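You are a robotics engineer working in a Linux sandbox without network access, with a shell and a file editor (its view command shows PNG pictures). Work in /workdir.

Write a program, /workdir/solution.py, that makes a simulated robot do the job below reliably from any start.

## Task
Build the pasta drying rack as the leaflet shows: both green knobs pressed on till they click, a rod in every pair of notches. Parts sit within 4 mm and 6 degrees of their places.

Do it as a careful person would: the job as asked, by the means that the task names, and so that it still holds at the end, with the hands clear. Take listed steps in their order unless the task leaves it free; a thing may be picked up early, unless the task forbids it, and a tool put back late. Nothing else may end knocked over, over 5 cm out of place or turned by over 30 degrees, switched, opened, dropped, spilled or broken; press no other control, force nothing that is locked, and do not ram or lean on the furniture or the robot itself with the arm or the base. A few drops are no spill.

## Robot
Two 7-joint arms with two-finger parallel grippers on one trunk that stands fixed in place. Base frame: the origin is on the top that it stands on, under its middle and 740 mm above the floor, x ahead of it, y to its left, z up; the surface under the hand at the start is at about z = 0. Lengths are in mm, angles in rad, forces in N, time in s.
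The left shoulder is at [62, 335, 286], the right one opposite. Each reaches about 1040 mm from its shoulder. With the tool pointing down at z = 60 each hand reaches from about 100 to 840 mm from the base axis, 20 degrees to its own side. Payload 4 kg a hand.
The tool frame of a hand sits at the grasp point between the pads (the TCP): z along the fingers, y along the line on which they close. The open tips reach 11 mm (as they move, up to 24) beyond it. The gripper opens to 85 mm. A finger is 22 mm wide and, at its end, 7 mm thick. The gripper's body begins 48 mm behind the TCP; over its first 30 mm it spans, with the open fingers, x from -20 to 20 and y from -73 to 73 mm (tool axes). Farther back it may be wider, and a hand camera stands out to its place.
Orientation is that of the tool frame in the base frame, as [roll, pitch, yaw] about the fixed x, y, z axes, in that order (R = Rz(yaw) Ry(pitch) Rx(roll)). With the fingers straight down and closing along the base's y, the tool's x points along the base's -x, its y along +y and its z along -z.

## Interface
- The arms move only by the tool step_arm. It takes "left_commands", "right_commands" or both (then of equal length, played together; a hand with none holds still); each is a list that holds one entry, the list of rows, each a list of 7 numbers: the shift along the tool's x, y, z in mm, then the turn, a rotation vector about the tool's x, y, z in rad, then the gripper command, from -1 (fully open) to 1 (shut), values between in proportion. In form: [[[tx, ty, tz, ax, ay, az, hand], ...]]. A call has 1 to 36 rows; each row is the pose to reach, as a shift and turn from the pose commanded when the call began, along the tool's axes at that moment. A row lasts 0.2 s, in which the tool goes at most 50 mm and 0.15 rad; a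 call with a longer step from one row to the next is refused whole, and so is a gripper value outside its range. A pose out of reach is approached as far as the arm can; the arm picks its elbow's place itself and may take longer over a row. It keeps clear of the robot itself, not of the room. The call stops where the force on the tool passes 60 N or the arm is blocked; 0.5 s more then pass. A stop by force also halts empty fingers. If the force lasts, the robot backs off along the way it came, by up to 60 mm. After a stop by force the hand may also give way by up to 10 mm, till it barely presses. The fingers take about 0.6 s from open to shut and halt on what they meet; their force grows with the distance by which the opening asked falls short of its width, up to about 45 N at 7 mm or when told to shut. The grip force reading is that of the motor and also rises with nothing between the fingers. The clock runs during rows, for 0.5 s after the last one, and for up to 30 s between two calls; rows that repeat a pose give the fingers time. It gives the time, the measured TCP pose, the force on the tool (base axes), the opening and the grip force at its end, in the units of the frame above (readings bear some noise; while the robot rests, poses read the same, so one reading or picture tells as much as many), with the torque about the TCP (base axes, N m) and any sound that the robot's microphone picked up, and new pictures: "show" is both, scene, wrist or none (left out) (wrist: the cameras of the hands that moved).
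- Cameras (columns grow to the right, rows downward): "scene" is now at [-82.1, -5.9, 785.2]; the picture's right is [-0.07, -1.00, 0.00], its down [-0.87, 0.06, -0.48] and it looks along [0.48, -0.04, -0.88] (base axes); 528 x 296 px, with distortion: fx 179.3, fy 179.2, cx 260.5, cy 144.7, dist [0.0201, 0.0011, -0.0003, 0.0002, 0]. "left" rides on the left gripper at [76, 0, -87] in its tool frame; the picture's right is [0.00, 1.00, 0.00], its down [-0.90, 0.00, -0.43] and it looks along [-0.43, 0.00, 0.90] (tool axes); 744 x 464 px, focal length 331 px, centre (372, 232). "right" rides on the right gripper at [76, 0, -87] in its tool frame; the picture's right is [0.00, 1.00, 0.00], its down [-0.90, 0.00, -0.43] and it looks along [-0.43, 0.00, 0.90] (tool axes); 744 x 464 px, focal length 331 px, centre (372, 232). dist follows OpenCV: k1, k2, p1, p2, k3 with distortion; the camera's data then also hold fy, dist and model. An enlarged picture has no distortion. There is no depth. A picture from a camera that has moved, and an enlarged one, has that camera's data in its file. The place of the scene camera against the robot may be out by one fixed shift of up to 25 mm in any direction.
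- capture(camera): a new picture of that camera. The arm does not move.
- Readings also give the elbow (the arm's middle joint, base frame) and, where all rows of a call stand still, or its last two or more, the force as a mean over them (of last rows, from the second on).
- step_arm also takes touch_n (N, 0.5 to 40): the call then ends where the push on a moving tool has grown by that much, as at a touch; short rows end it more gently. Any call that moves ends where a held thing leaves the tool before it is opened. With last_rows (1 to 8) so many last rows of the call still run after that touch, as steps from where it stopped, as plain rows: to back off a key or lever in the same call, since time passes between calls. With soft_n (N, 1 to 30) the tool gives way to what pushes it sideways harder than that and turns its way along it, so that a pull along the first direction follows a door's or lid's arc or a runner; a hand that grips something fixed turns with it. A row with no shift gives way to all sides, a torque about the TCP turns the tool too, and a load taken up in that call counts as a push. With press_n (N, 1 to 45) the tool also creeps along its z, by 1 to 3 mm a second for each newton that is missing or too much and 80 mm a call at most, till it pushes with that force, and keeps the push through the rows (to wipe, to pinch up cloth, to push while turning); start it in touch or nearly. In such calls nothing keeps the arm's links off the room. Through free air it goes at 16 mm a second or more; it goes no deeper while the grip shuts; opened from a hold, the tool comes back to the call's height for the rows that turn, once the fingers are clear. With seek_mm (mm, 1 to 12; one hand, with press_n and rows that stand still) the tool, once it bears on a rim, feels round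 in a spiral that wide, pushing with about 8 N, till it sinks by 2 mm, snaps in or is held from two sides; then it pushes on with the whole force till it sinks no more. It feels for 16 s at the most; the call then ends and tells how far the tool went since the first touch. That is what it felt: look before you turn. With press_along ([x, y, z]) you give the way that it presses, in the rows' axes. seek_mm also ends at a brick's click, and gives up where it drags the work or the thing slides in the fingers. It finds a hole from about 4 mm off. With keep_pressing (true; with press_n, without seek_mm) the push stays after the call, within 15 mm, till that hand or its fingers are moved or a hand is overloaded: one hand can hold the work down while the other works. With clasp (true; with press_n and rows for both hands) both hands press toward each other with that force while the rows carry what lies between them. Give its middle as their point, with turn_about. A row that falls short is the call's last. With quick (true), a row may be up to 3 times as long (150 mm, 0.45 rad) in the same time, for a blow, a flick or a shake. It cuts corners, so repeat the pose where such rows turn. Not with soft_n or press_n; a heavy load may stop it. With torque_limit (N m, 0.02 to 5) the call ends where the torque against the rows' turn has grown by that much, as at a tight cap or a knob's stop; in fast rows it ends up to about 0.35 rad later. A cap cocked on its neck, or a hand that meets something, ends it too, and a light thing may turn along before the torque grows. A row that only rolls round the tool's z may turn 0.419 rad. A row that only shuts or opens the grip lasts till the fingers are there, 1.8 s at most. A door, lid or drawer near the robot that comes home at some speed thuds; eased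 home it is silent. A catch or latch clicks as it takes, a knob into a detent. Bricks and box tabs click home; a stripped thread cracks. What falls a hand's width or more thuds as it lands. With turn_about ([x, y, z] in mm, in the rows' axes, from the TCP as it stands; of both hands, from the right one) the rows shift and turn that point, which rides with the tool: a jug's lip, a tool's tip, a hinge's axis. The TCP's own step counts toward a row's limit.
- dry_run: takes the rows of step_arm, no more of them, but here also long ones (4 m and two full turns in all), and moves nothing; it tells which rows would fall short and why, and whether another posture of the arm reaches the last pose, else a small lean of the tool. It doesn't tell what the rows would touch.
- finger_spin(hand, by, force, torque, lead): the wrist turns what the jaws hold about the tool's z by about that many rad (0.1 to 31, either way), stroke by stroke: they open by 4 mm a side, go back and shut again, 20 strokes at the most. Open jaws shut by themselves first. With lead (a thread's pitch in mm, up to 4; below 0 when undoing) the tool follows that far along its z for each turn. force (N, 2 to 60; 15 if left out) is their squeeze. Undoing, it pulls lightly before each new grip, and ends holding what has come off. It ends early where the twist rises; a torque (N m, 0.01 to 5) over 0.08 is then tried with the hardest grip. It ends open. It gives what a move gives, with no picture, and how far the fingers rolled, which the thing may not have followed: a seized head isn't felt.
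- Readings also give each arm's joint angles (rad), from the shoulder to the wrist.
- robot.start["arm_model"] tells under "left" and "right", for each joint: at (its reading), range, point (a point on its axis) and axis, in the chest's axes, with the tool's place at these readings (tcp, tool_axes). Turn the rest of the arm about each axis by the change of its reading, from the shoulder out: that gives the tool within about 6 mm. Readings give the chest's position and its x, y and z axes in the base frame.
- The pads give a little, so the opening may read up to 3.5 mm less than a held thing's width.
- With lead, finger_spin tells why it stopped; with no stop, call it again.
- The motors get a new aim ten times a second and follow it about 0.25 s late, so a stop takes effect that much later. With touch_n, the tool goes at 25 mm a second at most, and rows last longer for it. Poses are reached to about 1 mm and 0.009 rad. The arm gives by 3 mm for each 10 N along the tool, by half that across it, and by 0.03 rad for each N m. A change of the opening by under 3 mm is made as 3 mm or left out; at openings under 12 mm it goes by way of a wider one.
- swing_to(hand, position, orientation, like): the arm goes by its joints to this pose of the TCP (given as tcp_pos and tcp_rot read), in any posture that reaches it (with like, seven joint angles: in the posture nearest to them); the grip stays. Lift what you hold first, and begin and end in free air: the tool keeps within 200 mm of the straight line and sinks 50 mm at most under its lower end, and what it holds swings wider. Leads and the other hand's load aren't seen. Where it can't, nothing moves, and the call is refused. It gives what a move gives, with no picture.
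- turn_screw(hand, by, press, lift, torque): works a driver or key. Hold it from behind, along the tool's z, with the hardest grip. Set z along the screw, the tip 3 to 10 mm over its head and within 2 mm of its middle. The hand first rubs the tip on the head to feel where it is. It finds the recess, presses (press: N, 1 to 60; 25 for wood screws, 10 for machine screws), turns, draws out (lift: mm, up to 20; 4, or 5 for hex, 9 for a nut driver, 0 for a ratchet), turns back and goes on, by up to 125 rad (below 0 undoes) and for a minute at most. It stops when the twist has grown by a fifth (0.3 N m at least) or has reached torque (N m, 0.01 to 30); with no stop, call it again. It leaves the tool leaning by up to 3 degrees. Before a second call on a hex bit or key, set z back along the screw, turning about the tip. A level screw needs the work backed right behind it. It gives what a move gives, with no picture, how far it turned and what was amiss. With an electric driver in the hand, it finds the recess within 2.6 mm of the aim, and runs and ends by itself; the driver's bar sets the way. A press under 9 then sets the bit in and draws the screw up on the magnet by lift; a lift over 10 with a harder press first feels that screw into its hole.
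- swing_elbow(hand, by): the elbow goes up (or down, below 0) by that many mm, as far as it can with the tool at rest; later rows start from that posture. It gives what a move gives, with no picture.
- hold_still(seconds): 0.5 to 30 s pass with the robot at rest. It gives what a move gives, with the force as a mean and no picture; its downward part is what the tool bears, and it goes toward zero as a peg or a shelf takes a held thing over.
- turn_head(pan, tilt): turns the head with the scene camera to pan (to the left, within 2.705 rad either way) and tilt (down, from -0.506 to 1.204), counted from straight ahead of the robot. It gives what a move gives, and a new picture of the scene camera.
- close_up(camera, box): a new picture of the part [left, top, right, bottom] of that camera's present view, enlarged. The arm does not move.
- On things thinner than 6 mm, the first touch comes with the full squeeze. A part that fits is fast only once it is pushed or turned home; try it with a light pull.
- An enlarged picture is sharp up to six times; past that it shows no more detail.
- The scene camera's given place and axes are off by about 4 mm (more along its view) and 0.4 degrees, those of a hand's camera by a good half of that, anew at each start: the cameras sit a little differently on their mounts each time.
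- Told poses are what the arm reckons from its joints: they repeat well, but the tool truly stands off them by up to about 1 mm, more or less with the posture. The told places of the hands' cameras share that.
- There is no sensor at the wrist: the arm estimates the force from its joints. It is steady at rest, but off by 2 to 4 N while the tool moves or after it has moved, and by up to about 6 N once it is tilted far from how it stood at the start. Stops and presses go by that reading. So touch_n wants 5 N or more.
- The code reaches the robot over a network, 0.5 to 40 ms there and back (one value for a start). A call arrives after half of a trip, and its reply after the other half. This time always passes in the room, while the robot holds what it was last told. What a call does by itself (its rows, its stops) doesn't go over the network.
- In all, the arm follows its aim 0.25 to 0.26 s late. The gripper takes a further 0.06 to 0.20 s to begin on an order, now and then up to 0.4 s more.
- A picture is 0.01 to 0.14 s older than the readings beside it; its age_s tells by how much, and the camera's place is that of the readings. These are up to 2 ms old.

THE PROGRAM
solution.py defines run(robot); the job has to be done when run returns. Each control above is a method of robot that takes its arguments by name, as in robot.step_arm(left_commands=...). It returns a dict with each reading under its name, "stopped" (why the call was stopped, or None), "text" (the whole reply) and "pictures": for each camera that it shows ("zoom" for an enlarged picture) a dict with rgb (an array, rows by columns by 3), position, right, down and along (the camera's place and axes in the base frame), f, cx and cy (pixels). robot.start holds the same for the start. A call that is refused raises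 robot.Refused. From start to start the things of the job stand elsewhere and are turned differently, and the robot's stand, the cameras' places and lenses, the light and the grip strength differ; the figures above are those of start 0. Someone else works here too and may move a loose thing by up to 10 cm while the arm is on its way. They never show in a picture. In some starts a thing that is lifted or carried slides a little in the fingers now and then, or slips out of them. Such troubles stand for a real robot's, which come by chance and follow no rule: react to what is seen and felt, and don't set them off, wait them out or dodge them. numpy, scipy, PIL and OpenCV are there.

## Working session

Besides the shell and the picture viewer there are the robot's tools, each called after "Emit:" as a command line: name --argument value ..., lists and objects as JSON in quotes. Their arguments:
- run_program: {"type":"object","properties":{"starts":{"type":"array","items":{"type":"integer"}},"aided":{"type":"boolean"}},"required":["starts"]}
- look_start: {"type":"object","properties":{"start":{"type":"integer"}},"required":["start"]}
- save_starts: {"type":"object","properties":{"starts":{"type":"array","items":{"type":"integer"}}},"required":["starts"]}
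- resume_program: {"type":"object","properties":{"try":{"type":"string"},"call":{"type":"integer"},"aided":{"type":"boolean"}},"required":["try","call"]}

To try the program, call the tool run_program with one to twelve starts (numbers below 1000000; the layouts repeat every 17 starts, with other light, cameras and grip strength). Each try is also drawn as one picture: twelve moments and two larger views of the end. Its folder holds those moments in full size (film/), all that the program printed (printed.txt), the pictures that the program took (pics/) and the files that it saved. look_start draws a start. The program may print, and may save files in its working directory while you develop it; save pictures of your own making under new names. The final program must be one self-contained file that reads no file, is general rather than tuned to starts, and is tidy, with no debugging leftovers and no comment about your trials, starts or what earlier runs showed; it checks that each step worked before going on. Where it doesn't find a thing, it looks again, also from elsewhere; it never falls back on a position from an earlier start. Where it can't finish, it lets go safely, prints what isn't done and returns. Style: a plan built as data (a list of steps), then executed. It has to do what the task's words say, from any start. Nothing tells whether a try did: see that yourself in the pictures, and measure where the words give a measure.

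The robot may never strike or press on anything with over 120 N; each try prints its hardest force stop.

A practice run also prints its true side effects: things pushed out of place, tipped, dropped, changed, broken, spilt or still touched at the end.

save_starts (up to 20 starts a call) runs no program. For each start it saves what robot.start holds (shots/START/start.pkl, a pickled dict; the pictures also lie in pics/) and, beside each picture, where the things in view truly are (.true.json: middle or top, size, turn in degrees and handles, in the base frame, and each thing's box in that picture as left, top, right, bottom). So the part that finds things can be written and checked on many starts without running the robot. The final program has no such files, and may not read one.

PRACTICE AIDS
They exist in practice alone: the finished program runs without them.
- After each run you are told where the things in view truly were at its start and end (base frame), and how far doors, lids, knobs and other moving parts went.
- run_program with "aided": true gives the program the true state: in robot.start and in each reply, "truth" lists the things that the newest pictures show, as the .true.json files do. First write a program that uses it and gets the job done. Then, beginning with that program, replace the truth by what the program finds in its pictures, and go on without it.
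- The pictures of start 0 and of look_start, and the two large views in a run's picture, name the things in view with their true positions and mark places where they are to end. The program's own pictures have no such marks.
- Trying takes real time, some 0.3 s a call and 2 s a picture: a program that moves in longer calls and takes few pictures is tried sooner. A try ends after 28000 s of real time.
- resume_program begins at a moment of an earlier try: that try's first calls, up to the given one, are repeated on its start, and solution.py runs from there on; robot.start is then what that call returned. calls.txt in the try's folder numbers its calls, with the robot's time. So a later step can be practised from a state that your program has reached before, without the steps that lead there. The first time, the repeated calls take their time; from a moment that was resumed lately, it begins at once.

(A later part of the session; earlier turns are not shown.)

View /workdir/pics/m.png

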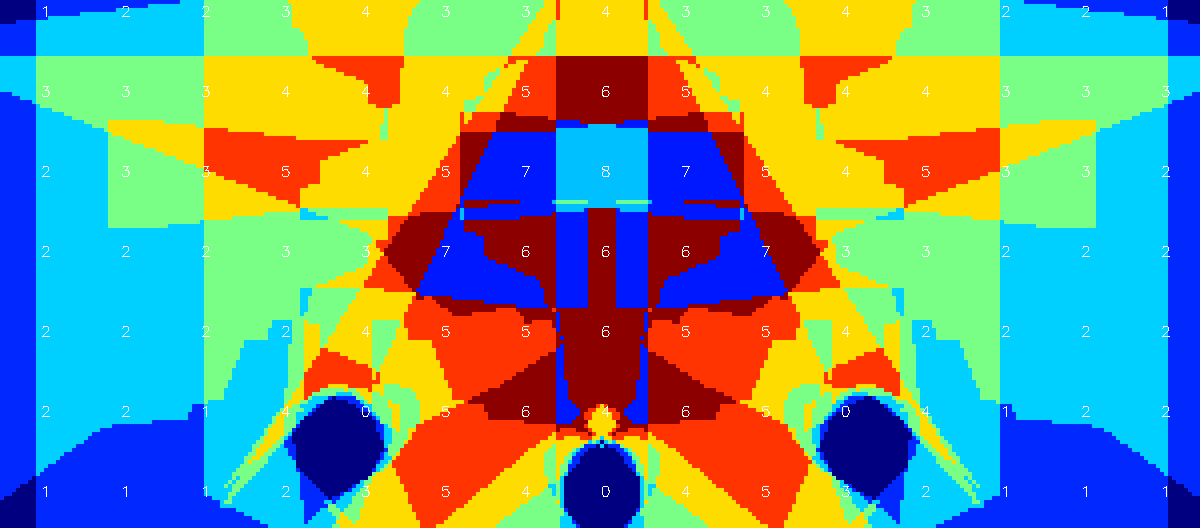

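```bash
cd /workdir && ls -la . src dev && wc -l src/*.py && cat src/a_geometry.py src/b_shapes.py
```

```text
.:
total 72
drwxr-xr-x  8 agent agent  4096 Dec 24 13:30 .
drwxr-xr-x 22 root  root   4096 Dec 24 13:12 ..
drwxr-xr-x  2 agent agent  4096 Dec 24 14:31 dev
drwxr-xr-x  2 agent agent  4096 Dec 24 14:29 pics
drwxr-xr-x 15 agent agent  4096 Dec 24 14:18 runs
drwxr-xr-x 19 agent agent  4096 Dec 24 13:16 shots
-rw-r--r--  1 agent agent 37830 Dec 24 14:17 solution.py
drwxr-xr-x  2 agent agent  4096 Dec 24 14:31 src
drwxr-xr-x  3 agent agent  4096 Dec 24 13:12 start0

dev:
total 88
drwxr-xr-x 2 agent agent 4096 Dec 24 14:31 .
drwxr-xr-x 8 agent agent 4096 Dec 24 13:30 ..
-rw-r--r-- 1 agent agent 2144 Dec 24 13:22 base.py
-rw-r--r-- 1 agent agent 2178 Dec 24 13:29 colours.py
-rw-r--r-- 1 agent agent 2725 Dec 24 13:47 exp1.py
-rw-r--r-- 1 agent agent 2891 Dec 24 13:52 exp2.py
-rw-r--r-- 1 agent agent 4073 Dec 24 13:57 exp3.py
-rw-r--r-- 1 agent agent 6242 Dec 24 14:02 exp4.py
-rw-r--r-- 1 agent agent  680 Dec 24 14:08 exp5.py
-rw-r--r-- 1 agent agent 2927 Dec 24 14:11 exp6.py
-rw-r--r-- 1 agent agent 2489 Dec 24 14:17 exp7.py
-rw-r--r-- 1 agent agent 1786 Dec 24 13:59 exp_common.py
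-rw-r--r-- 1 agent agent  987 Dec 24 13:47 lib.py
-rw-r--r-- 1 agent agent 2705 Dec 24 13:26 meas.pkl
-rw-r--r-- 1 agent agent 6934 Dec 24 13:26 meas.py
-rw-r--r-- 1 agent agent  583 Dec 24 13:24 mont.py
-rw-r--r-- 1 agent agent  481 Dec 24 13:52 t1.py
-rw-r--r-- 1 agent agent  667 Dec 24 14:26 t2.py
-rw-r--r-- 1 agent agent 1212 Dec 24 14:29 t3.py
-rw-r--r-- 1 agent agent 1285 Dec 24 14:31 t4.py

src:
total 68
drwxr-xr-x 2 agent agent  4096 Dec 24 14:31 .
drwxr-xr-x 8 agent agent  4096 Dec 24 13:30 ..
-rw-r--r-- 1 agent agent  2032 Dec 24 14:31 a_geometry.py
-rw-r--r-- 1 agent agent  9102 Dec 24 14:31 b_shapes.py
-rw-r--r-- 1 agent agent  4878 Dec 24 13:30 c_kinematics.py
-rw-r--r-- 1 agent agent 13705 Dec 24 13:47 d_vision.py
-rw-r--r-- 1 agent agent  5516 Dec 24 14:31 f_hand.py
-rw-r--r-- 1 agent agent 10048 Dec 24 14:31 g_motion.py
   81 src/a_geometry.py
  208 src/b_shapes.py
   88 src/c_kinematics.py
  274 src/d_vision.py
  124 src/f_hand.py
  191 src/g_motion.py
  966 total
import itertools
from dataclasses import dataclass, field

import cv2
import numpy as np
from scipy.sparse.csgraph import dijkstra
from scipy.spatial import ConvexHull
from scipy.spatial.distance import cdist
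from scipy.spatial.transform import Rotation

# ----------------------------------------------------------------------------
# Poses (4 x 4 matrices; mm and rad)
# ----------------------------------------------------------------------------

HANDS = ("left", "right")
X, Y, Z = np.eye(3)


def pose(position=(0, 0, 0), turn=(0, 0, 0)):
    """A pose from a position and a rotation vector or rotation matrix."""
    out = np.eye(4)
    turn = np.asarray(turn, float)
    out[:3, :3] = turn if turn.ndim == 2 else cv2.Rodrigues(turn)[0]
    out[:3, 3] = position
    return out


def shift(x=0.0, y=0.0, z=0.0):
    return pose((x, y, z))


def spin(axis, angle):
    return pose(turn=axis * angle)


def inverse(a):
    return pose(-a[:3, :3].T @ a[:3, 3], a[:3, :3].T)


def apply(a, points):
    return np.asarray(points, float) @ a[:3, :3].T + a[:3, 3]


def turn_of(a):
    return Rotation.from_matrix(a[:3, :3]).as_rotvec()


def yaw_of(a):
    return float(np.arctan2(a[1, 0], a[0, 0]))


def gap(a, b):
    """The distance and the angle between two poses."""
    d = inverse(a) @ b
    return float(np.linalg.norm(d[:3, 3])), float(np.linalg.norm(turn_of(d)))


def blend(a, b, share):
    d = inverse(a) @ b
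    return a @ pose(d[:3, 3] * share, turn_of(d) * share)


def unit(v):
    v = np.asarray(v, float)
    return v / np.maximum(np.linalg.norm(v, axis=-1, keepdims=True), 1e-9)


def wrap(angle):
    return (angle + np.pi) % (2 * np.pi) - np.pi


TOOL_DOWN = pose(turn=np.diag([-1.0, 1.0, -1.0]))


def tool_down(position, heading, lean=0.0):
    """The tool pointing down, its camera toward the heading, the fingers leaning toward the camera's side."""
    return shift(*position) @ spin(Z, heading + np.pi) @ TOOL_DOWN @ spin(Y, lean)


class Trouble(Exception):
    """Something did not go as planned."""
# ----------------------------------------------------------------------------
# The kit: sizes of the parts and their shapes
# ----------------------------------------------------------------------------

SLAB_TOP, SOCKET_TOP, POST_SPAN = 22.0, 52.0, 105.0
SHOULDER, TENON_TOP, PIN_TOP = 200.0, 225.5, 249.3
ARM_HEIGHT, NOTCH_FLOOR, BAR_HEIGHT, KNOB_HEIGHT = 26.0, 16.0, 12.0, 26.0
NOTCHES = (-110.0, -75.0, -40.0, 40.0, 75.0, 110.0)
ROD_RADIUS, BOARD_TOP = 6.0, 8.0


def corners_of(low, high):
    return np.array(list(itertools.product(*zip(low, high))), float)


def box_distance(points, low, high):
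    x, y, z = (np.abs(points - (low + high) / 2) - (high - low) / 2).T
    outside = np.sqrt(np.maximum(x, 0) ** 2 + np.maximum(y, 0) ** 2 + np.maximum(z, 0) ** 2)
    return outside + np.minimum(np.maximum(np.maximum(x, y), z), 0)


class Shape:
    """A thing in its own frame: convex pieces, and the sharp edges by which it is recognised."""

    def __init__(self, colour=None):
        self.colour = colour
        self.planes = []
        self.boxes = np.zeros((0, 2, 3))
        self.edges = np.zeros((0, 2, 3))
        self.rounds = []
        self.parts = [self]

    def joined(self, other):
        """A shape of two materials."""
        both = Shape()
        both.parts, both.planes, both.boxes = [self, other], self.planes + other.planes, np.r_[self.boxes, other.boxes]
        return both

    def piece(self, vertices):
        vertices = np.asarray(vertices, float)
        self.planes.append(np.unique(np.round(ConvexHull(vertices).equations, 4), axis=0))
        self.boxes = np.r_[self.boxes, [[vertices.min(axis=0), vertices.max(axis=0)]]]
        return self

    def loop(self, points):
        points = np.asarray(points, float)
        self.edges = np.r_[self.edges, np.stack([points, np.roll(points, -1, axis=0)], axis=1)]
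        return self

    def line(self, start, end):
        self.edges = np.r_[self.edges, [[start, end]]]
        return self

    def block(self, low, high, edges=True):
        corners = corners_of(low, high)
        for i, j in itertools.combinations(range(8), 2):
            if edges and i ^ j in (1, 2, 4):
                self.line(corners[i], corners[j])
        return self.piece(corners)

    def square(self, x, z, side, y=0.0):
        return self.loop([(x + a * side / 2, y + b * side / 2, z) for a, b in ((1, 1), (-1, 1), (-1, -1), (1, -1))])

    def circle(self, x, z, radius):
        return self.loop(self._rings([(radius, z)], 16) + [x, 0, 0])

    def lathe(self, profile, frame=np.eye(4)):
        """A convex piece turned about the frame's z, from (radius, height) pairs."""
        self.rounds.append(apply(frame, self._rings(profile, 48)))
        return self.piece(apply(frame, self._rings(profile, 20)))

    def pillow(self, low, high, radius):
        """A block with rounded edges."""
        bulge = radius * unit([v for v in itertools.product((-1, -0.41, 0, 0.41, 1), repeat=3) if np.abs(v).max() == 1])
        self.rounds.append((corners_of(np.add(low, radius), np.subtract(high, radius))[:, None] + bulge).reshape(-1, 3))
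        self.piece(corners_of(low, high))
        self.planes[-1] = np.array([[*n, 0.15 - (self.rounds[-1] @ n).max()] for n in unit(
            [v for v in itertools.product((-1, 0, 1), repeat=3) if any(v)])])
        return self

    @staticmethod
    def _rings(profile, count):
        angles = np.arange(count) * 2 * np.pi / count
        return np.array([(r * np.cos(a), r * np.sin(a), z) for r, z in profile for a in angles])

    @property
    def bounds(self):
        return self.boxes[:, 0].min(axis=0), self.boxes[:, 1].max(axis=0)

    def blocks(self, starts, end, grow=0.0):
        """Whether the segments from the starts to the end pass through the shape, grown by that much."""
        hit = np.zeros(len(starts), bool)
        for planes in self.planes:
            near = starts @ planes[:, :3].T + planes[:, 3] - grow
            far = planes[:, :3] @ end + planes[:, 3] - grow
            with np.errstate(divide="ignore", invalid="ignore"):
                share = near / (near - far)
            enter = np.where(near > 0, np.where(far < 0, share, 2.0), 0.0).max(axis=1)
            leave = np.where((near <= 0) & (far > 0), share, 1.0).min(axis=1)
            hit |= enter < leave
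        return hit

    def distance(self, points):
        """The signed distance from the points to the boxes round the pieces."""
        distance = box_distance(points, *self.bounds)
        near = np.flatnonzero(distance < 90)
        if len(self.boxes) > 1 and len(near):
            distance[near] = np.min([box_distance(points[near], *box) for box in self.boxes], axis=0)
        return distance


def base_shape():
    sockets = Shape("brass")
    for x in (-POST_SPAN, POST_SPAN):
        for side in (-1, 1):
            sockets.block((x + side * 12.7, -16, SLAB_TOP), (x + side * 16, 16, SOCKET_TOP), edges=False)
            sockets.block((x - 16, side * 12.7, SLAB_TOP), (x + 16, side * 16, SOCKET_TOP), edges=False)
            for other in (-1, 1):
                sockets.line((x + side * 16, other * 16, SLAB_TOP), (x + side * 16, other * 16, SOCKET_TOP))
        for z, side in ((SOCKET_TOP, 32.1), (SOCKET_TOP, 25.6), (SLAB_TOP, 32.1)):
            sockets.square(x, z, side)
    return Shape("marble").pillow((-135, -65, 0), (135, 65, SLAB_TOP), 2.5).joined(sockets)


def post_shape():
    wood = Shape("walnut").block((-12, -12, 1.5), (12, 12, SHOULDER)).block((-6, -6, SHOULDER), (6, 6, TENON_TOP - 1.5))
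    for half, z, narrow_z in ((12, 1.5, 0), (6, TENON_TOP - 1.5, TENON_TOP)):
        wood.piece(np.r_[corners_of((-half, -half, z), (half, half, z)),
                         corners_of((1.5 - half, 1.5 - half, narrow_z), (half - 1.5, half - 1.5, narrow_z))])
        wood.square(0, narrow_z, 2 * half - 3)
    pin = Shape("brass").lathe([(4, TENON_TOP), (4, PIN_TOP - 0.8), (3.2, PIN_TOP)])
    return wood.joined(pin.circle(0, PIN_TOP - 0.8, 4).circle(0, PIN_TOP, 3.2))


def arm_shape():
    shape = Shape("walnut").block((-128, -11, 0), (128, 11, NOTCH_FLOOR), edges=False)
    profile = [(-128, 0), (-128, ARM_HEIGHT)]
    for x in NOTCHES:
        flank = [(7.9, ARM_HEIGHT), (6.4, ARM_HEIGHT - 2.2), (6.4, NOTCH_FLOOR)]
        profile += [(x - dx, z) for dx, z in flank] + [(x + dx, z) for dx, z in flank[::-1]]
    profile += [(128, ARM_HEIGHT), (128, 0)]
    for y in (-11, 11):
        shape.loop([(x, y, z) for x, z in profile])
    for x, z in profile:
        if z != ARM_HEIGHT - 2.2:
            shape.line((x, -11, z), (x, 11, z))
    for tooth in [profile[:5]] + [profile[k:k + 6] for k in range(5, 35, 6)] + [profile[-5:]]:
        shape.piece([(x, y, z) for x, z in tooth for y in (-11, 11)])
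    return shape.square(0, ARM_HEIGHT, 13.2).square(0, 0, 13.2)


def bar_shape():
    shape = Shape("walnut").block((-120, -11, 0), (120, 11, BAR_HEIGHT))
    for x, z in itertools.product((-POST_SPAN, POST_SPAN), (0, BAR_HEIGHT)):
        shape.circle(x, z, 4.75)
    return shape


def knob_shape():
    crown = [(8.5 + 4 * np.cos(a), KNOB_HEIGHT - 4 + 4 * np.sin(a)) for a in np.linspace(0, np.pi / 2, 5)]
    return Shape("green").lathe([(9, 0), (9, 14)]).lathe([(9, 14), (12.5, 17.5)] + crown)


def rod_shape():
    return Shape("beech").lathe([(5, -135), (ROD_RADIUS, -134), (ROD_RADIUS, 134), (5, 135)], spin(Y, np.pi / 2))


def fingertip(width):
    """How far the finger tips reach beyond the TCP at this opening."""
    return 24.0 + 57.15 * (np.sqrt(1 - (width / 114.3 - 0.103) ** 2) - 0.9947)


def gripper_shape(width):
    """The fingers and the palm in the tool frame, as far as they can hide things from the camera."""
    shape, half, tip = Shape(), width / 2, fingertip(width)
    for side in (-1, 1):
        outlines = [
            (11, [(half, tip), (half + 7, tip), (half + 7, tip - 38), (half, tip - 38)]),
            (8, [(half + 7, tip - 6), (half + 14, tip - 6), (half + 14, tip - 46), (half + 7, tip - 46)]),
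            (15, [(half + 8, tip - 40), (half + 32, tip - 43), (73, -72), (45, -85)]),
            (20, [(half, tip - 39), (half + 14, tip - 44), (22, -85), (6, -85)]),
        ]
        for depth, outline in outlines:
            shape.piece([(x, side * y, z) for y, z in outline for x in (-depth, depth)])
    return shape.block((-20, -24, -90), (20, 24, -48), edges=False)


SHAPES = {"base": base_shape(), "post": post_shape(), "arm": arm_shape(), "bar": bar_shape(),
          "knob": knob_shape(), "rod": rod_shape(),
          "leaflet": Shape("marble").block((-210, 0, -2), (210, 305, 0)),
          "holder": Shape().block((-19, -19, 0), (19, 19, 18)),
          "unseen": Shape().block((170, -1000, 0), (1000, 1000, 275)),
          "wall": Shape().block((690, -1500, 0), (1500, 1500, 1500))}


@dataclass(eq=False)
class Thing:
    """A thing and where it is believed to be."""
    kind: str
    pose: np.ndarray

    @property
    def shape(self):
        return SHAPES[self.kind]

    @property
    def middle(self):
        return apply(self.pose, np.mean(self.shape.bounds, axis=0))
```

```bash
cd /workdir && cat src/c_kinematics.py src/d_vision.py
```

```text
# ----------------------------------------------------------------------------
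# Arm kinematics
# ----------------------------------------------------------------------------

UPPER_ARM, FOREARM, WRIST_TO_TCP = 420.8, 314.4, 309.5


class Kinematics:
    """Forward and inverse kinematics of one arm, for many postures at once."""

    def __init__(self, model, chest):
        self.at = np.array(model["at"], float)
        self.low, self.high = np.array(model["range"], float).T
        self.points = apply(chest, model["point"])
        self.axes = unit(np.array(model["axis"]) @ chest[:3, :3].T)
        tool_axes = Rotation.from_matrix(np.array(model["tool_axes"]).T).as_matrix()
        self.tool = chest @ pose(model["tcp"], tool_axes)
        self.cross = np.array([np.cross(np.eye(3), axis) for axis in self.axes])
        _, points, axes = self.forward(np.zeros((1, 7)))
        self.shoulder = np.r_[points[0, 0, :2], points[0, 1, 2]]
        self.sign = np.sign(axes[0].sum(axis=1))

    def forward(self, joints):
        """The tool poses and each joint's point and axis."""
        count = len(joints)
        turn, move = np.tile(np.eye(3), (count, 1, 1)), np.zeros((count, 3))
        points, axes = np.empty((count, 7, 3)), np.empty((count, 7, 3))
        for j, cross in enumerate(self.cross):
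            points[:, j] = turn @ self.points[j] + move
            axes[:, j] = turn @ self.axes[j]
            angle = (joints[:, j] - self.at[j])[:, None, None]
            turn = turn @ (np.eye(3) + np.sin(angle) * cross + (1 - np.cos(angle)) * (cross @ cross))
            move = points[:, j] - turn @ self.points[j]
        tools = np.tile(np.eye(4), (count, 1, 1))
        tools[:, :3, :3] = turn @ self.tool[:3, :3]
        tools[:, :3, 3] = turn @ self.tool[:3, 3] + move
        return tools, points, axes

    def polish(self, targets, joints, rounds=6):
        """The nearest postures that reach the targets, and whether they do."""
        joints = np.array(joints, float)
        for index in range(rounds + 1):
            tools, points, axes = self.forward(joints)
            twist = Rotation.from_matrix(targets[:, :3, :3] @ tools[:, :3, :3].transpose(0, 2, 1))
            error = np.c_[(targets[:, :3, 3] - tools[:, :3, 3]) / 300, twist.as_rotvec()]
            if index == rounds:
                return joints, np.linalg.norm(error, axis=1) < 0.003
            jac = np.concatenate([np.cross(axes, tools[:, None, :3, 3] - points) / 300, axes], axis=2)
            step = jac @ np.linalg.solve(jac.transpose(0, 2, 1) @ jac + 3e-4 * np.eye(6), error[..., None])
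            joints += np.clip(step[..., 0], -0.35, 0.35)

    def guess(self, targets, swivel):
        """Elbow-up postures of the idealised arm, the elbow swung by swivel about the shoulder-wrist line."""
        reach = targets[:, :3, 3] - WRIST_TO_TCP * targets[:, :3, 2] - self.shoulder
        length = np.linalg.norm(reach, axis=1, keepdims=True)
        along = reach / length
        up = unit(Z - along * along[:, 2:])
        swivel = np.reshape(swivel, (-1, 1))
        out = np.cos(swivel) * up + np.sin(swivel) * np.cross(along, up)
        cosine = np.clip((UPPER_ARM**2 + length**2 - FOREARM**2) / (2 * UPPER_ARM * length), -1, 0.9999)
        upper = cosine * along + np.sqrt(1 - cosine**2) * out
        fore = unit(reach - UPPER_ARM * upper)
        hinge = unit(np.cross(upper, fore))
        first = Rotation.from_matrix(np.stack([np.cross(hinge, upper), hinge, upper], axis=2))
        second = np.stack([np.cross(hinge, fore), hinge, fore], axis=1)
        last = second @ targets[:, :3, :3] @ np.diag([-1.0, -1.0, 1.0])
        bend = np.arccos(np.clip((upper * fore).sum(axis=1), -1, 1))
        return np.c_[self._ball(first.as_matrix(), True), bend, self._ball(last, False)] * self.sign

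    @staticmethod
    def _ball(turn, untwisted_link):
        """z-y-z angles of a shoulder or wrist, on the branch that keeps the arm's links untwisted."""
        angles = np.c_[np.arctan2(turn[:, 1, 2], turn[:, 0, 2]), np.arccos(np.clip(turn[:, 2, 2], -1, 1)),
                       np.arctan2(turn[:, 2, 1], -turn[:, 2, 0])]
        flip = np.abs(angles[:, 2 if untwisted_link else 0]) > 2.2
        angles[flip] = angles[flip] * [1, -1, 1] + [np.pi, 0, np.pi]
        return wrap(angles)

    def slack(self, joints):
        """How far each posture is from its nearest joint limit or from the stretched arm."""
        room = np.minimum(joints - self.low, self.high - joints)
        room[:, 3] = np.minimum(room[:, 3] * 1.5, joints[:, 3] - 0.35)
        return room.min(axis=1)

    def solve(self, targets, swivel):
        """Postures for the targets, and their slack (negative where there is none)."""
        joints, reached = self.polish(targets, self.guess(targets, swivel), rounds=4)
        return joints, np.where(reached, self.slack(joints), -1.0)
# ----------------------------------------------------------------------------
# Pictures, colours and the fitting of shapes to pictures
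# ----------------------------------------------------------------------------

CAMERA_MOUNT = pose((76, 0, -87), np.array([[0, -0.902, -0.4317], [1, 0, 0], [0, -0.4317, 0.902]]))
SPACING = 4.0


def ramp(values, low, high):
    return np.clip((values - low) / (high - low), 0, 1)


def tints(rgb):
    """Redness, yellowness and brightness, on a log scale."""
    log = np.log(np.asarray(rgb, np.float32) + 4)
    return np.stack([log[..., 0] - log[..., 1], log[..., 1] - log[..., 2], log.mean(axis=-1)], axis=-1)


def table_tint(rgb):
    """The tint of the bare table top, which is the commonest bright, yellowish colour in view."""
    values = tints(cv2.GaussianBlur(rgb[:300], (0, 0), 1.5)[::3, ::3]).reshape(-1, 3)
    values = values[values[:, 2] > np.percentile(values[:, 2], 40)]
    centre = np.array([0.16, 0.27, np.median(values[:, 2])])
    for radius in (0.16, 0.12, 0.09, 0.07):
        near = np.linalg.norm(values[:, :2] - centre[:2], axis=1) < radius
        if near.sum() > 50:
            centre = np.median(values[near], axis=0)
    return centre


def likeness(colour, tint):
    """How much tints, taken relative to the table's, look like a material (0 to 1)."""
    red, yellow, light = np.moveaxis(tint, -1, 0)
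    if colour == "walnut":
        return ramp(red - 0.6 * np.maximum(yellow, 0), 0.0, 0.09) * ramp(-light, 0.15, 0.4) * ramp(-yellow, -0.35, -0.2)
    if colour == "green":
        return ramp(-red, 0.24, 0.4) * ramp(yellow, -0.2, -0.05)
    if colour == "brass":
        return ramp(yellow - np.maximum(red, 0), 0.22, 0.42) * ramp(red, -0.25, -0.12)
    if colour == "marble":
        return ramp(-yellow, 0.05, 0.12) * ramp(light, -0.3, -0.05)
    if colour == "mat":
        return ramp(-yellow - red, 0.22, 0.32) * ramp(-light, 0.05, 0.25) * ramp(light, -1.5, -1.1) * ramp(red, -0.4, -0.3)
    if colour == "beech":
        return ramp(yellow + red, 0.05, 0.17) * ramp(yellow - 0.7 * red, -0.02, 0.05) * ramp(-yellow, -0.6, -0.45)
    return ramp(-np.hypot(red, yellow), -0.14, -0.08) * ramp(light, -0.6, -0.4)


class View:
    """A picture of a hand camera, with the camera's and the tool's pose in some frame."""

    def __init__(self, picture, width, table, correction=np.eye(4)):
        axes = np.array([picture["right"], picture["down"], picture["along"]], float).T
        self.told = pose(picture["position"], Rotation.from_matrix(axes).as_matrix())
        self.tool = self.told @ inverse(CAMERA_MOUNT)
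        self.camera = self.told @ correction
        self.focal = float(picture["f"])
        self.coarseness = np.sqrt(self.focal / 331)
        self.centre = np.array([picture["cx"], picture["cy"]], float) - 0.5
        self.image = cv2.GaussianBlur(np.asarray(picture["rgb"], np.float32), (0, 0), 0.7)
        self.size = np.array(self.image.shape[1::-1])
        self.gripper = gripper_shape(width)
        self.table = table

    def project(self, points):
        return project(self, apply(inverse(self.camera), points))

    def depth(self, points):
        return apply(inverse(self.camera), points)[..., 2]

    def inside(self, pixels, margin=3):
        return ((pixels >= margin) & (pixels <= self.size - 1 - margin)).all(axis=-1)

    def sample(self, pixels):
        grid = np.asarray(pixels, np.float32)
        return cv2.remap(self.image, grid[..., 0], grid[..., 1], cv2.INTER_LINEAR, borderMode=cv2.BORDER_REPLICATE)

    def like(self, colour, rgb=None):
        return likeness(colour, tints(self.image if rgb is None else rgb) - self.table)

    def sees(self, points, others=()):
        """Whether the points are in the picture and hidden neither by the fingers nor by other things."""
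        seen = self.inside(self.project(points)) & (self.depth(points) > 20)
        for shape, place, grow in [(self.gripper, self.tool, 1.2)] + [(o.shape, o.pose, 0.3) for o in others]:
            if seen.any():
                back = inverse(place)
                seen[seen] = ~shape.blocks(apply(back, points[seen]), apply(back, self.camera[:3, 3]), grow)
        return seen


def project(view, local):
    return view.centre + view.focal * local[..., :2] / np.maximum(local[..., 2:], 1.0)


@dataclass
class Trace:
    """Points on the visible edges of one material in one view, and the picture's edges near each."""
    view: View
    colour: str
    points: np.ndarray
    pixels: np.ndarray
    normals: np.ndarray
    outline: np.ndarray
    scale: np.ndarray
    offsets: np.ndarray = None
    strengths: np.ndarray = None


def trace(view, shape, place, others=()):
    """Where the shape's edges should appear, a Trace for each material. On an outline the normals point outward."""
    to_camera = inverse(view.camera) @ place
    back = inverse(to_camera)
    tracks = []
    for part in shape.parts:
        edges = [part.edges]
        for vertices in part.rounds:
            hull = cv2.convexHull(np.float32(project(view, apply(to_camera, vertices))), returnPoints=False)[:, 0]
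            edges.append(np.stack([vertices[hull], vertices[np.roll(hull, -1)]], axis=1))
        edges = np.concatenate(edges)
        counts = np.maximum(np.linalg.norm(edges[:, 1] - edges[:, 0], axis=1) / 0.4, 1).astype(int)
        which = np.repeat(np.arange(len(edges)), counts)
        step = ((edges[:, 1] - edges[:, 0]) / counts[:, None])[which]
        points = edges[which, 0] + step * (np.arange(len(which)) - (np.cumsum(counts) - counts)[which] + 0.5)[:, None]
        local = apply(to_camera, points)
        pixels = project(view, local)
        along = project(view, apply(to_camera, points + step)) - pixels
        run = np.cumsum(np.minimum(np.linalg.norm(along, axis=1), 50)) // (SPACING * view.coarseness)
        keep = np.flatnonzero((np.diff(run, prepend=0) > 0) & view.inside(pixels) & (local[:, 2] > 20))
        keep = keep[~shape.blocks(points[keep], back[:3, 3], -0.15)]
        keep = keep[view.sees(apply(place, points[keep]), others)]
        if len(keep) < 3:
            continue
        pixels, scale = pixels[keep], view.focal / local[keep, 2]
        normals = unit(along[keep] @ [[0, 1], [-1, 0]])
        covered = []
        for side in (-1, 1):
            probe = pixels + side * normals * np.maximum(1.0, 0.4 * scale)[:, None]
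            rays = np.c_[(probe - view.centre) / view.focal, np.ones(len(probe))] * 3000
            covered.append(part.blocks(apply(back, rays), back[:3, 3]))
        normals[covered[1] & ~covered[0]] *= -1
        tracks.append(Trace(view, part.colour, points[keep], pixels, normals, covered[0] != covered[1], scale))
    return tracks


def match(track, reach):
    """Notes the strongest edges of the picture within reach (mm) across each traced point."""
    view = track.view
    span = np.clip(reach * track.scale, 2.5, 50.0)[:, None]
    offsets = np.arange(-np.ceil(span.max()) - 2, np.ceil(span.max()) + 2.1, 0.5)
    grid = track.pixels[:, None] + offsets[None, :, None] * track.normals[:, None]
    sideways = (track.normals @ [[0, 1], [-1, 0]])[:, None] * view.coarseness
    profile = sum(view.sample(grid + k * sideways) for k in (-1.2, 0, 1.2)) / 3
    slope = np.linalg.norm(profile[:, 5:-3] - profile[:, 3:-5], axis=2)
    contrast = slope / (np.linalg.norm(profile[:, 4:-4], axis=2) + 40)
    like = view.like(track.colour, profile)
    border = np.maximum(like[:, :-8] - like[:, 8:], -0.3)
    offsets = offsets[4:-4]
    before, after = np.roll(slope, 1, axis=1), np.roll(slope, -1, axis=1)
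    peak = (slope >= before) & (slope > after) & (np.abs(offsets) < span) & view.inside(grid[:, 4:-4], 1)
    strength = peak * ramp(contrast, 0.012, 0.06) * (1 + np.minimum(contrast, 0.3)) * np.where(
        track.outline[:, None], 0.3 + 0.7 * border, 0.35)
    fine = np.clip(0.5 * (before - after) / np.minimum(before - 2 * slope + after, -1e-6), -1, 1)
    best = np.argsort(-strength, axis=1)[:, :5]
    track.offsets = np.take_along_axis(offsets + 0.5 * fine, best, axis=1)
    track.strengths = np.take_along_axis(strength, best, axis=1)
    return track


def settle(tracks, frames_of, values, sigma, reach, starts=1):
    """The values (prior: zero, within sigma) that best lay the tracks on the pictures' edges, and their spread.

    frames_of(values) gives each track's camera-from-shape pose. The search is begun at so many
    starts, spread over the reach, so that it isn't caught by a neighbouring parallel edge.
    """
    def across(guess):
        return np.concatenate([((project(t.view, apply(frame, t.points)) - t.pixels) * t.normals).sum(axis=1)
                               for t, frame in zip(tracks, frames_of(guess))])

    jac = np.stack([(across(values + step) - across(values - step)) / 0.002 for step in np.diag(sigma * 0.001)], axis=1)
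    offsets, strengths, scale = (np.concatenate([getattr(t, name) for t in tracks]).astype(np.float32)
                                 for name in ("offsets", "strengths", "scale"))
    noise = np.concatenate([np.full(len(t.points), 0.45 * t.view.coarseness) for t in tracks])
    share = np.concatenate([np.full(len(t.points), (1 + len(t.points) / 30) ** -0.5) for t in tracks])
    outer = (jac[:, :, None] * jac[:, None]).reshape(len(jac), -1)
    eye, here = np.eye(len(values)), values / sigma
    modes = np.linalg.eigh(jac.T @ jac)[1]
    extent = np.minimum(1.0, 0.6 * reach / np.percentile(np.abs(jac @ modes) / scale[:, None] + 1e-9, 98, axis=0))
    changes = (np.random.default_rng(0).normal(size=(starts, len(values))) * extent) @ modes.T
    changes[0] = 0
    for factor in (0.45, 0.3, 0.2, 0.13, 0.08, 0.05, 0.05):
        width = np.maximum(factor * reach * scale, 1.3 * noise).astype(np.float32)
        miss = offsets - (changes @ jac.T).astype(np.float32)[..., None]
        pull = strengths / (1 + (miss / width[:, None]) ** 2) ** 2
        nearest = pull.argmax(axis=2)
        pull = pull.max(axis=2) * share
        weight = pull / noise**2
        normal = (weight @ outer).reshape(-1, *eye.shape) + eye
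        wanted = offsets[np.arange(len(offsets)), nearest]
        changes = np.linalg.solve(normal, ((weight * wanted) @ jac - here)[..., None])[..., 0]
    best = np.argmax(pull.sum(axis=1) - 0.5 * ((here + changes) ** 2).sum(axis=1))
    return values + changes[best] * sigma, sigma * np.sqrt(np.diag(np.linalg.inv(normal[best])))


def search_rounds(reach):
    """The reach (mm) and the number of starts of each round of a fit."""
    rounds = []
    while reach > 1.6:
        rounds.append((reach, 60))
        reach /= 2.2
    return rounds + [(1.5, 12), (0.8, 1)]


@dataclass
class Fit:
    """A fitted pose. support: the share of the outline found; evidence: edge found less edge missing (mm)."""
    pose: np.ndarray
    spread: np.ndarray = None
    support: float = 0.0
    evidence: float = 0.0
    fill: float = 0.0
    length: float = 0.0

    @property
    def good(self):
        return self.support > 0.65 and self.fill > 0.35 and self.length > 20


def fit(shape, start, views, sigma, reach, others=(), frame=None):
    """Fits the shape's pose to the views. sigma: how far it may shift and turn in the frame (default: at its middle)."""
    if frame is None:
        frame = start @ shift(*np.mean(shape.bounds, axis=0))
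    sigma, inner = np.asarray(sigma, float), inverse(frame) @ start
    values, spread = np.zeros(6), sigma

    def placed(guess):
        return frame @ pose(guess[:3], guess[3:]) @ inner

    for width, starts in search_rounds(reach):
        tracks = [match(t, width) for view in views for t in trace(view, shape, placed(values), others)]
        if not tracks:
            return Fit(start, sigma)
        backs = [inverse(t.view.camera) for t in tracks]
        values, spread = settle(tracks, lambda guess: np.array(backs) @ placed(guess), values, sigma, width, starts)
    return judge(shape, placed(values), views, others, spread)


def judge(shape, place, views, others=(), spread=None):
    """How well the views bear out that the shape is at this place."""
    columns = []
    for track in [match(t, 0.8) for view in views for t in trace(view, shape, place, others)]:
        near = np.abs(track.offsets) < np.maximum(1.1, 0.6 * track.scale)[:, None]
        inward = track.pixels - track.normals * np.maximum(2.0, 1.2 * track.scale)[:, None]
        columns.append(np.c_[(near & (track.strengths > 0.08)).any(axis=1), track.outline,
                             SPACING * track.view.coarseness / track.scale,
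                             track.view.like(track.colour, track.view.sample(inward[None]))[0]])
    if not columns or not np.concatenate(columns)[:, 1].any():
        return Fit(place, spread)
    hits, outline, lengths, fills = np.concatenate(columns).T
    outline = outline > 0
    return Fit(place, spread, float(hits[outline].mean()), float((lengths * (1.8 * hits - 0.8)).sum()),
               float(fills[outline].mean()), float(lengths[outline].sum()))


def table_brightness(rgb, table):
    """The table's brightness in this picture, whose exposure is its own."""
    values = tints(cv2.GaussianBlur(rgb, (0, 0), 1.5)[::4, ::4]).reshape(-1, 3)
    bare = (np.linalg.norm(values[:, :2] - table[:2], axis=1) < 0.07) & (values[:, 2] > table[2] - 0.6)
    return float(np.median(values[bare, 2])) if bare.mean() > 0.03 else table[2]


def exposure_step(view, zoomed, box):
    """How much brighter an enlarged picture is than the part of the view that it shows."""
    left, top, right, bottom = np.round(box).astype(int)
    return float(tints(zoomed.image[::4, ::4])[..., 2].mean() - tints(view.image[top:bottom, left:right])[..., 2].mean())
```

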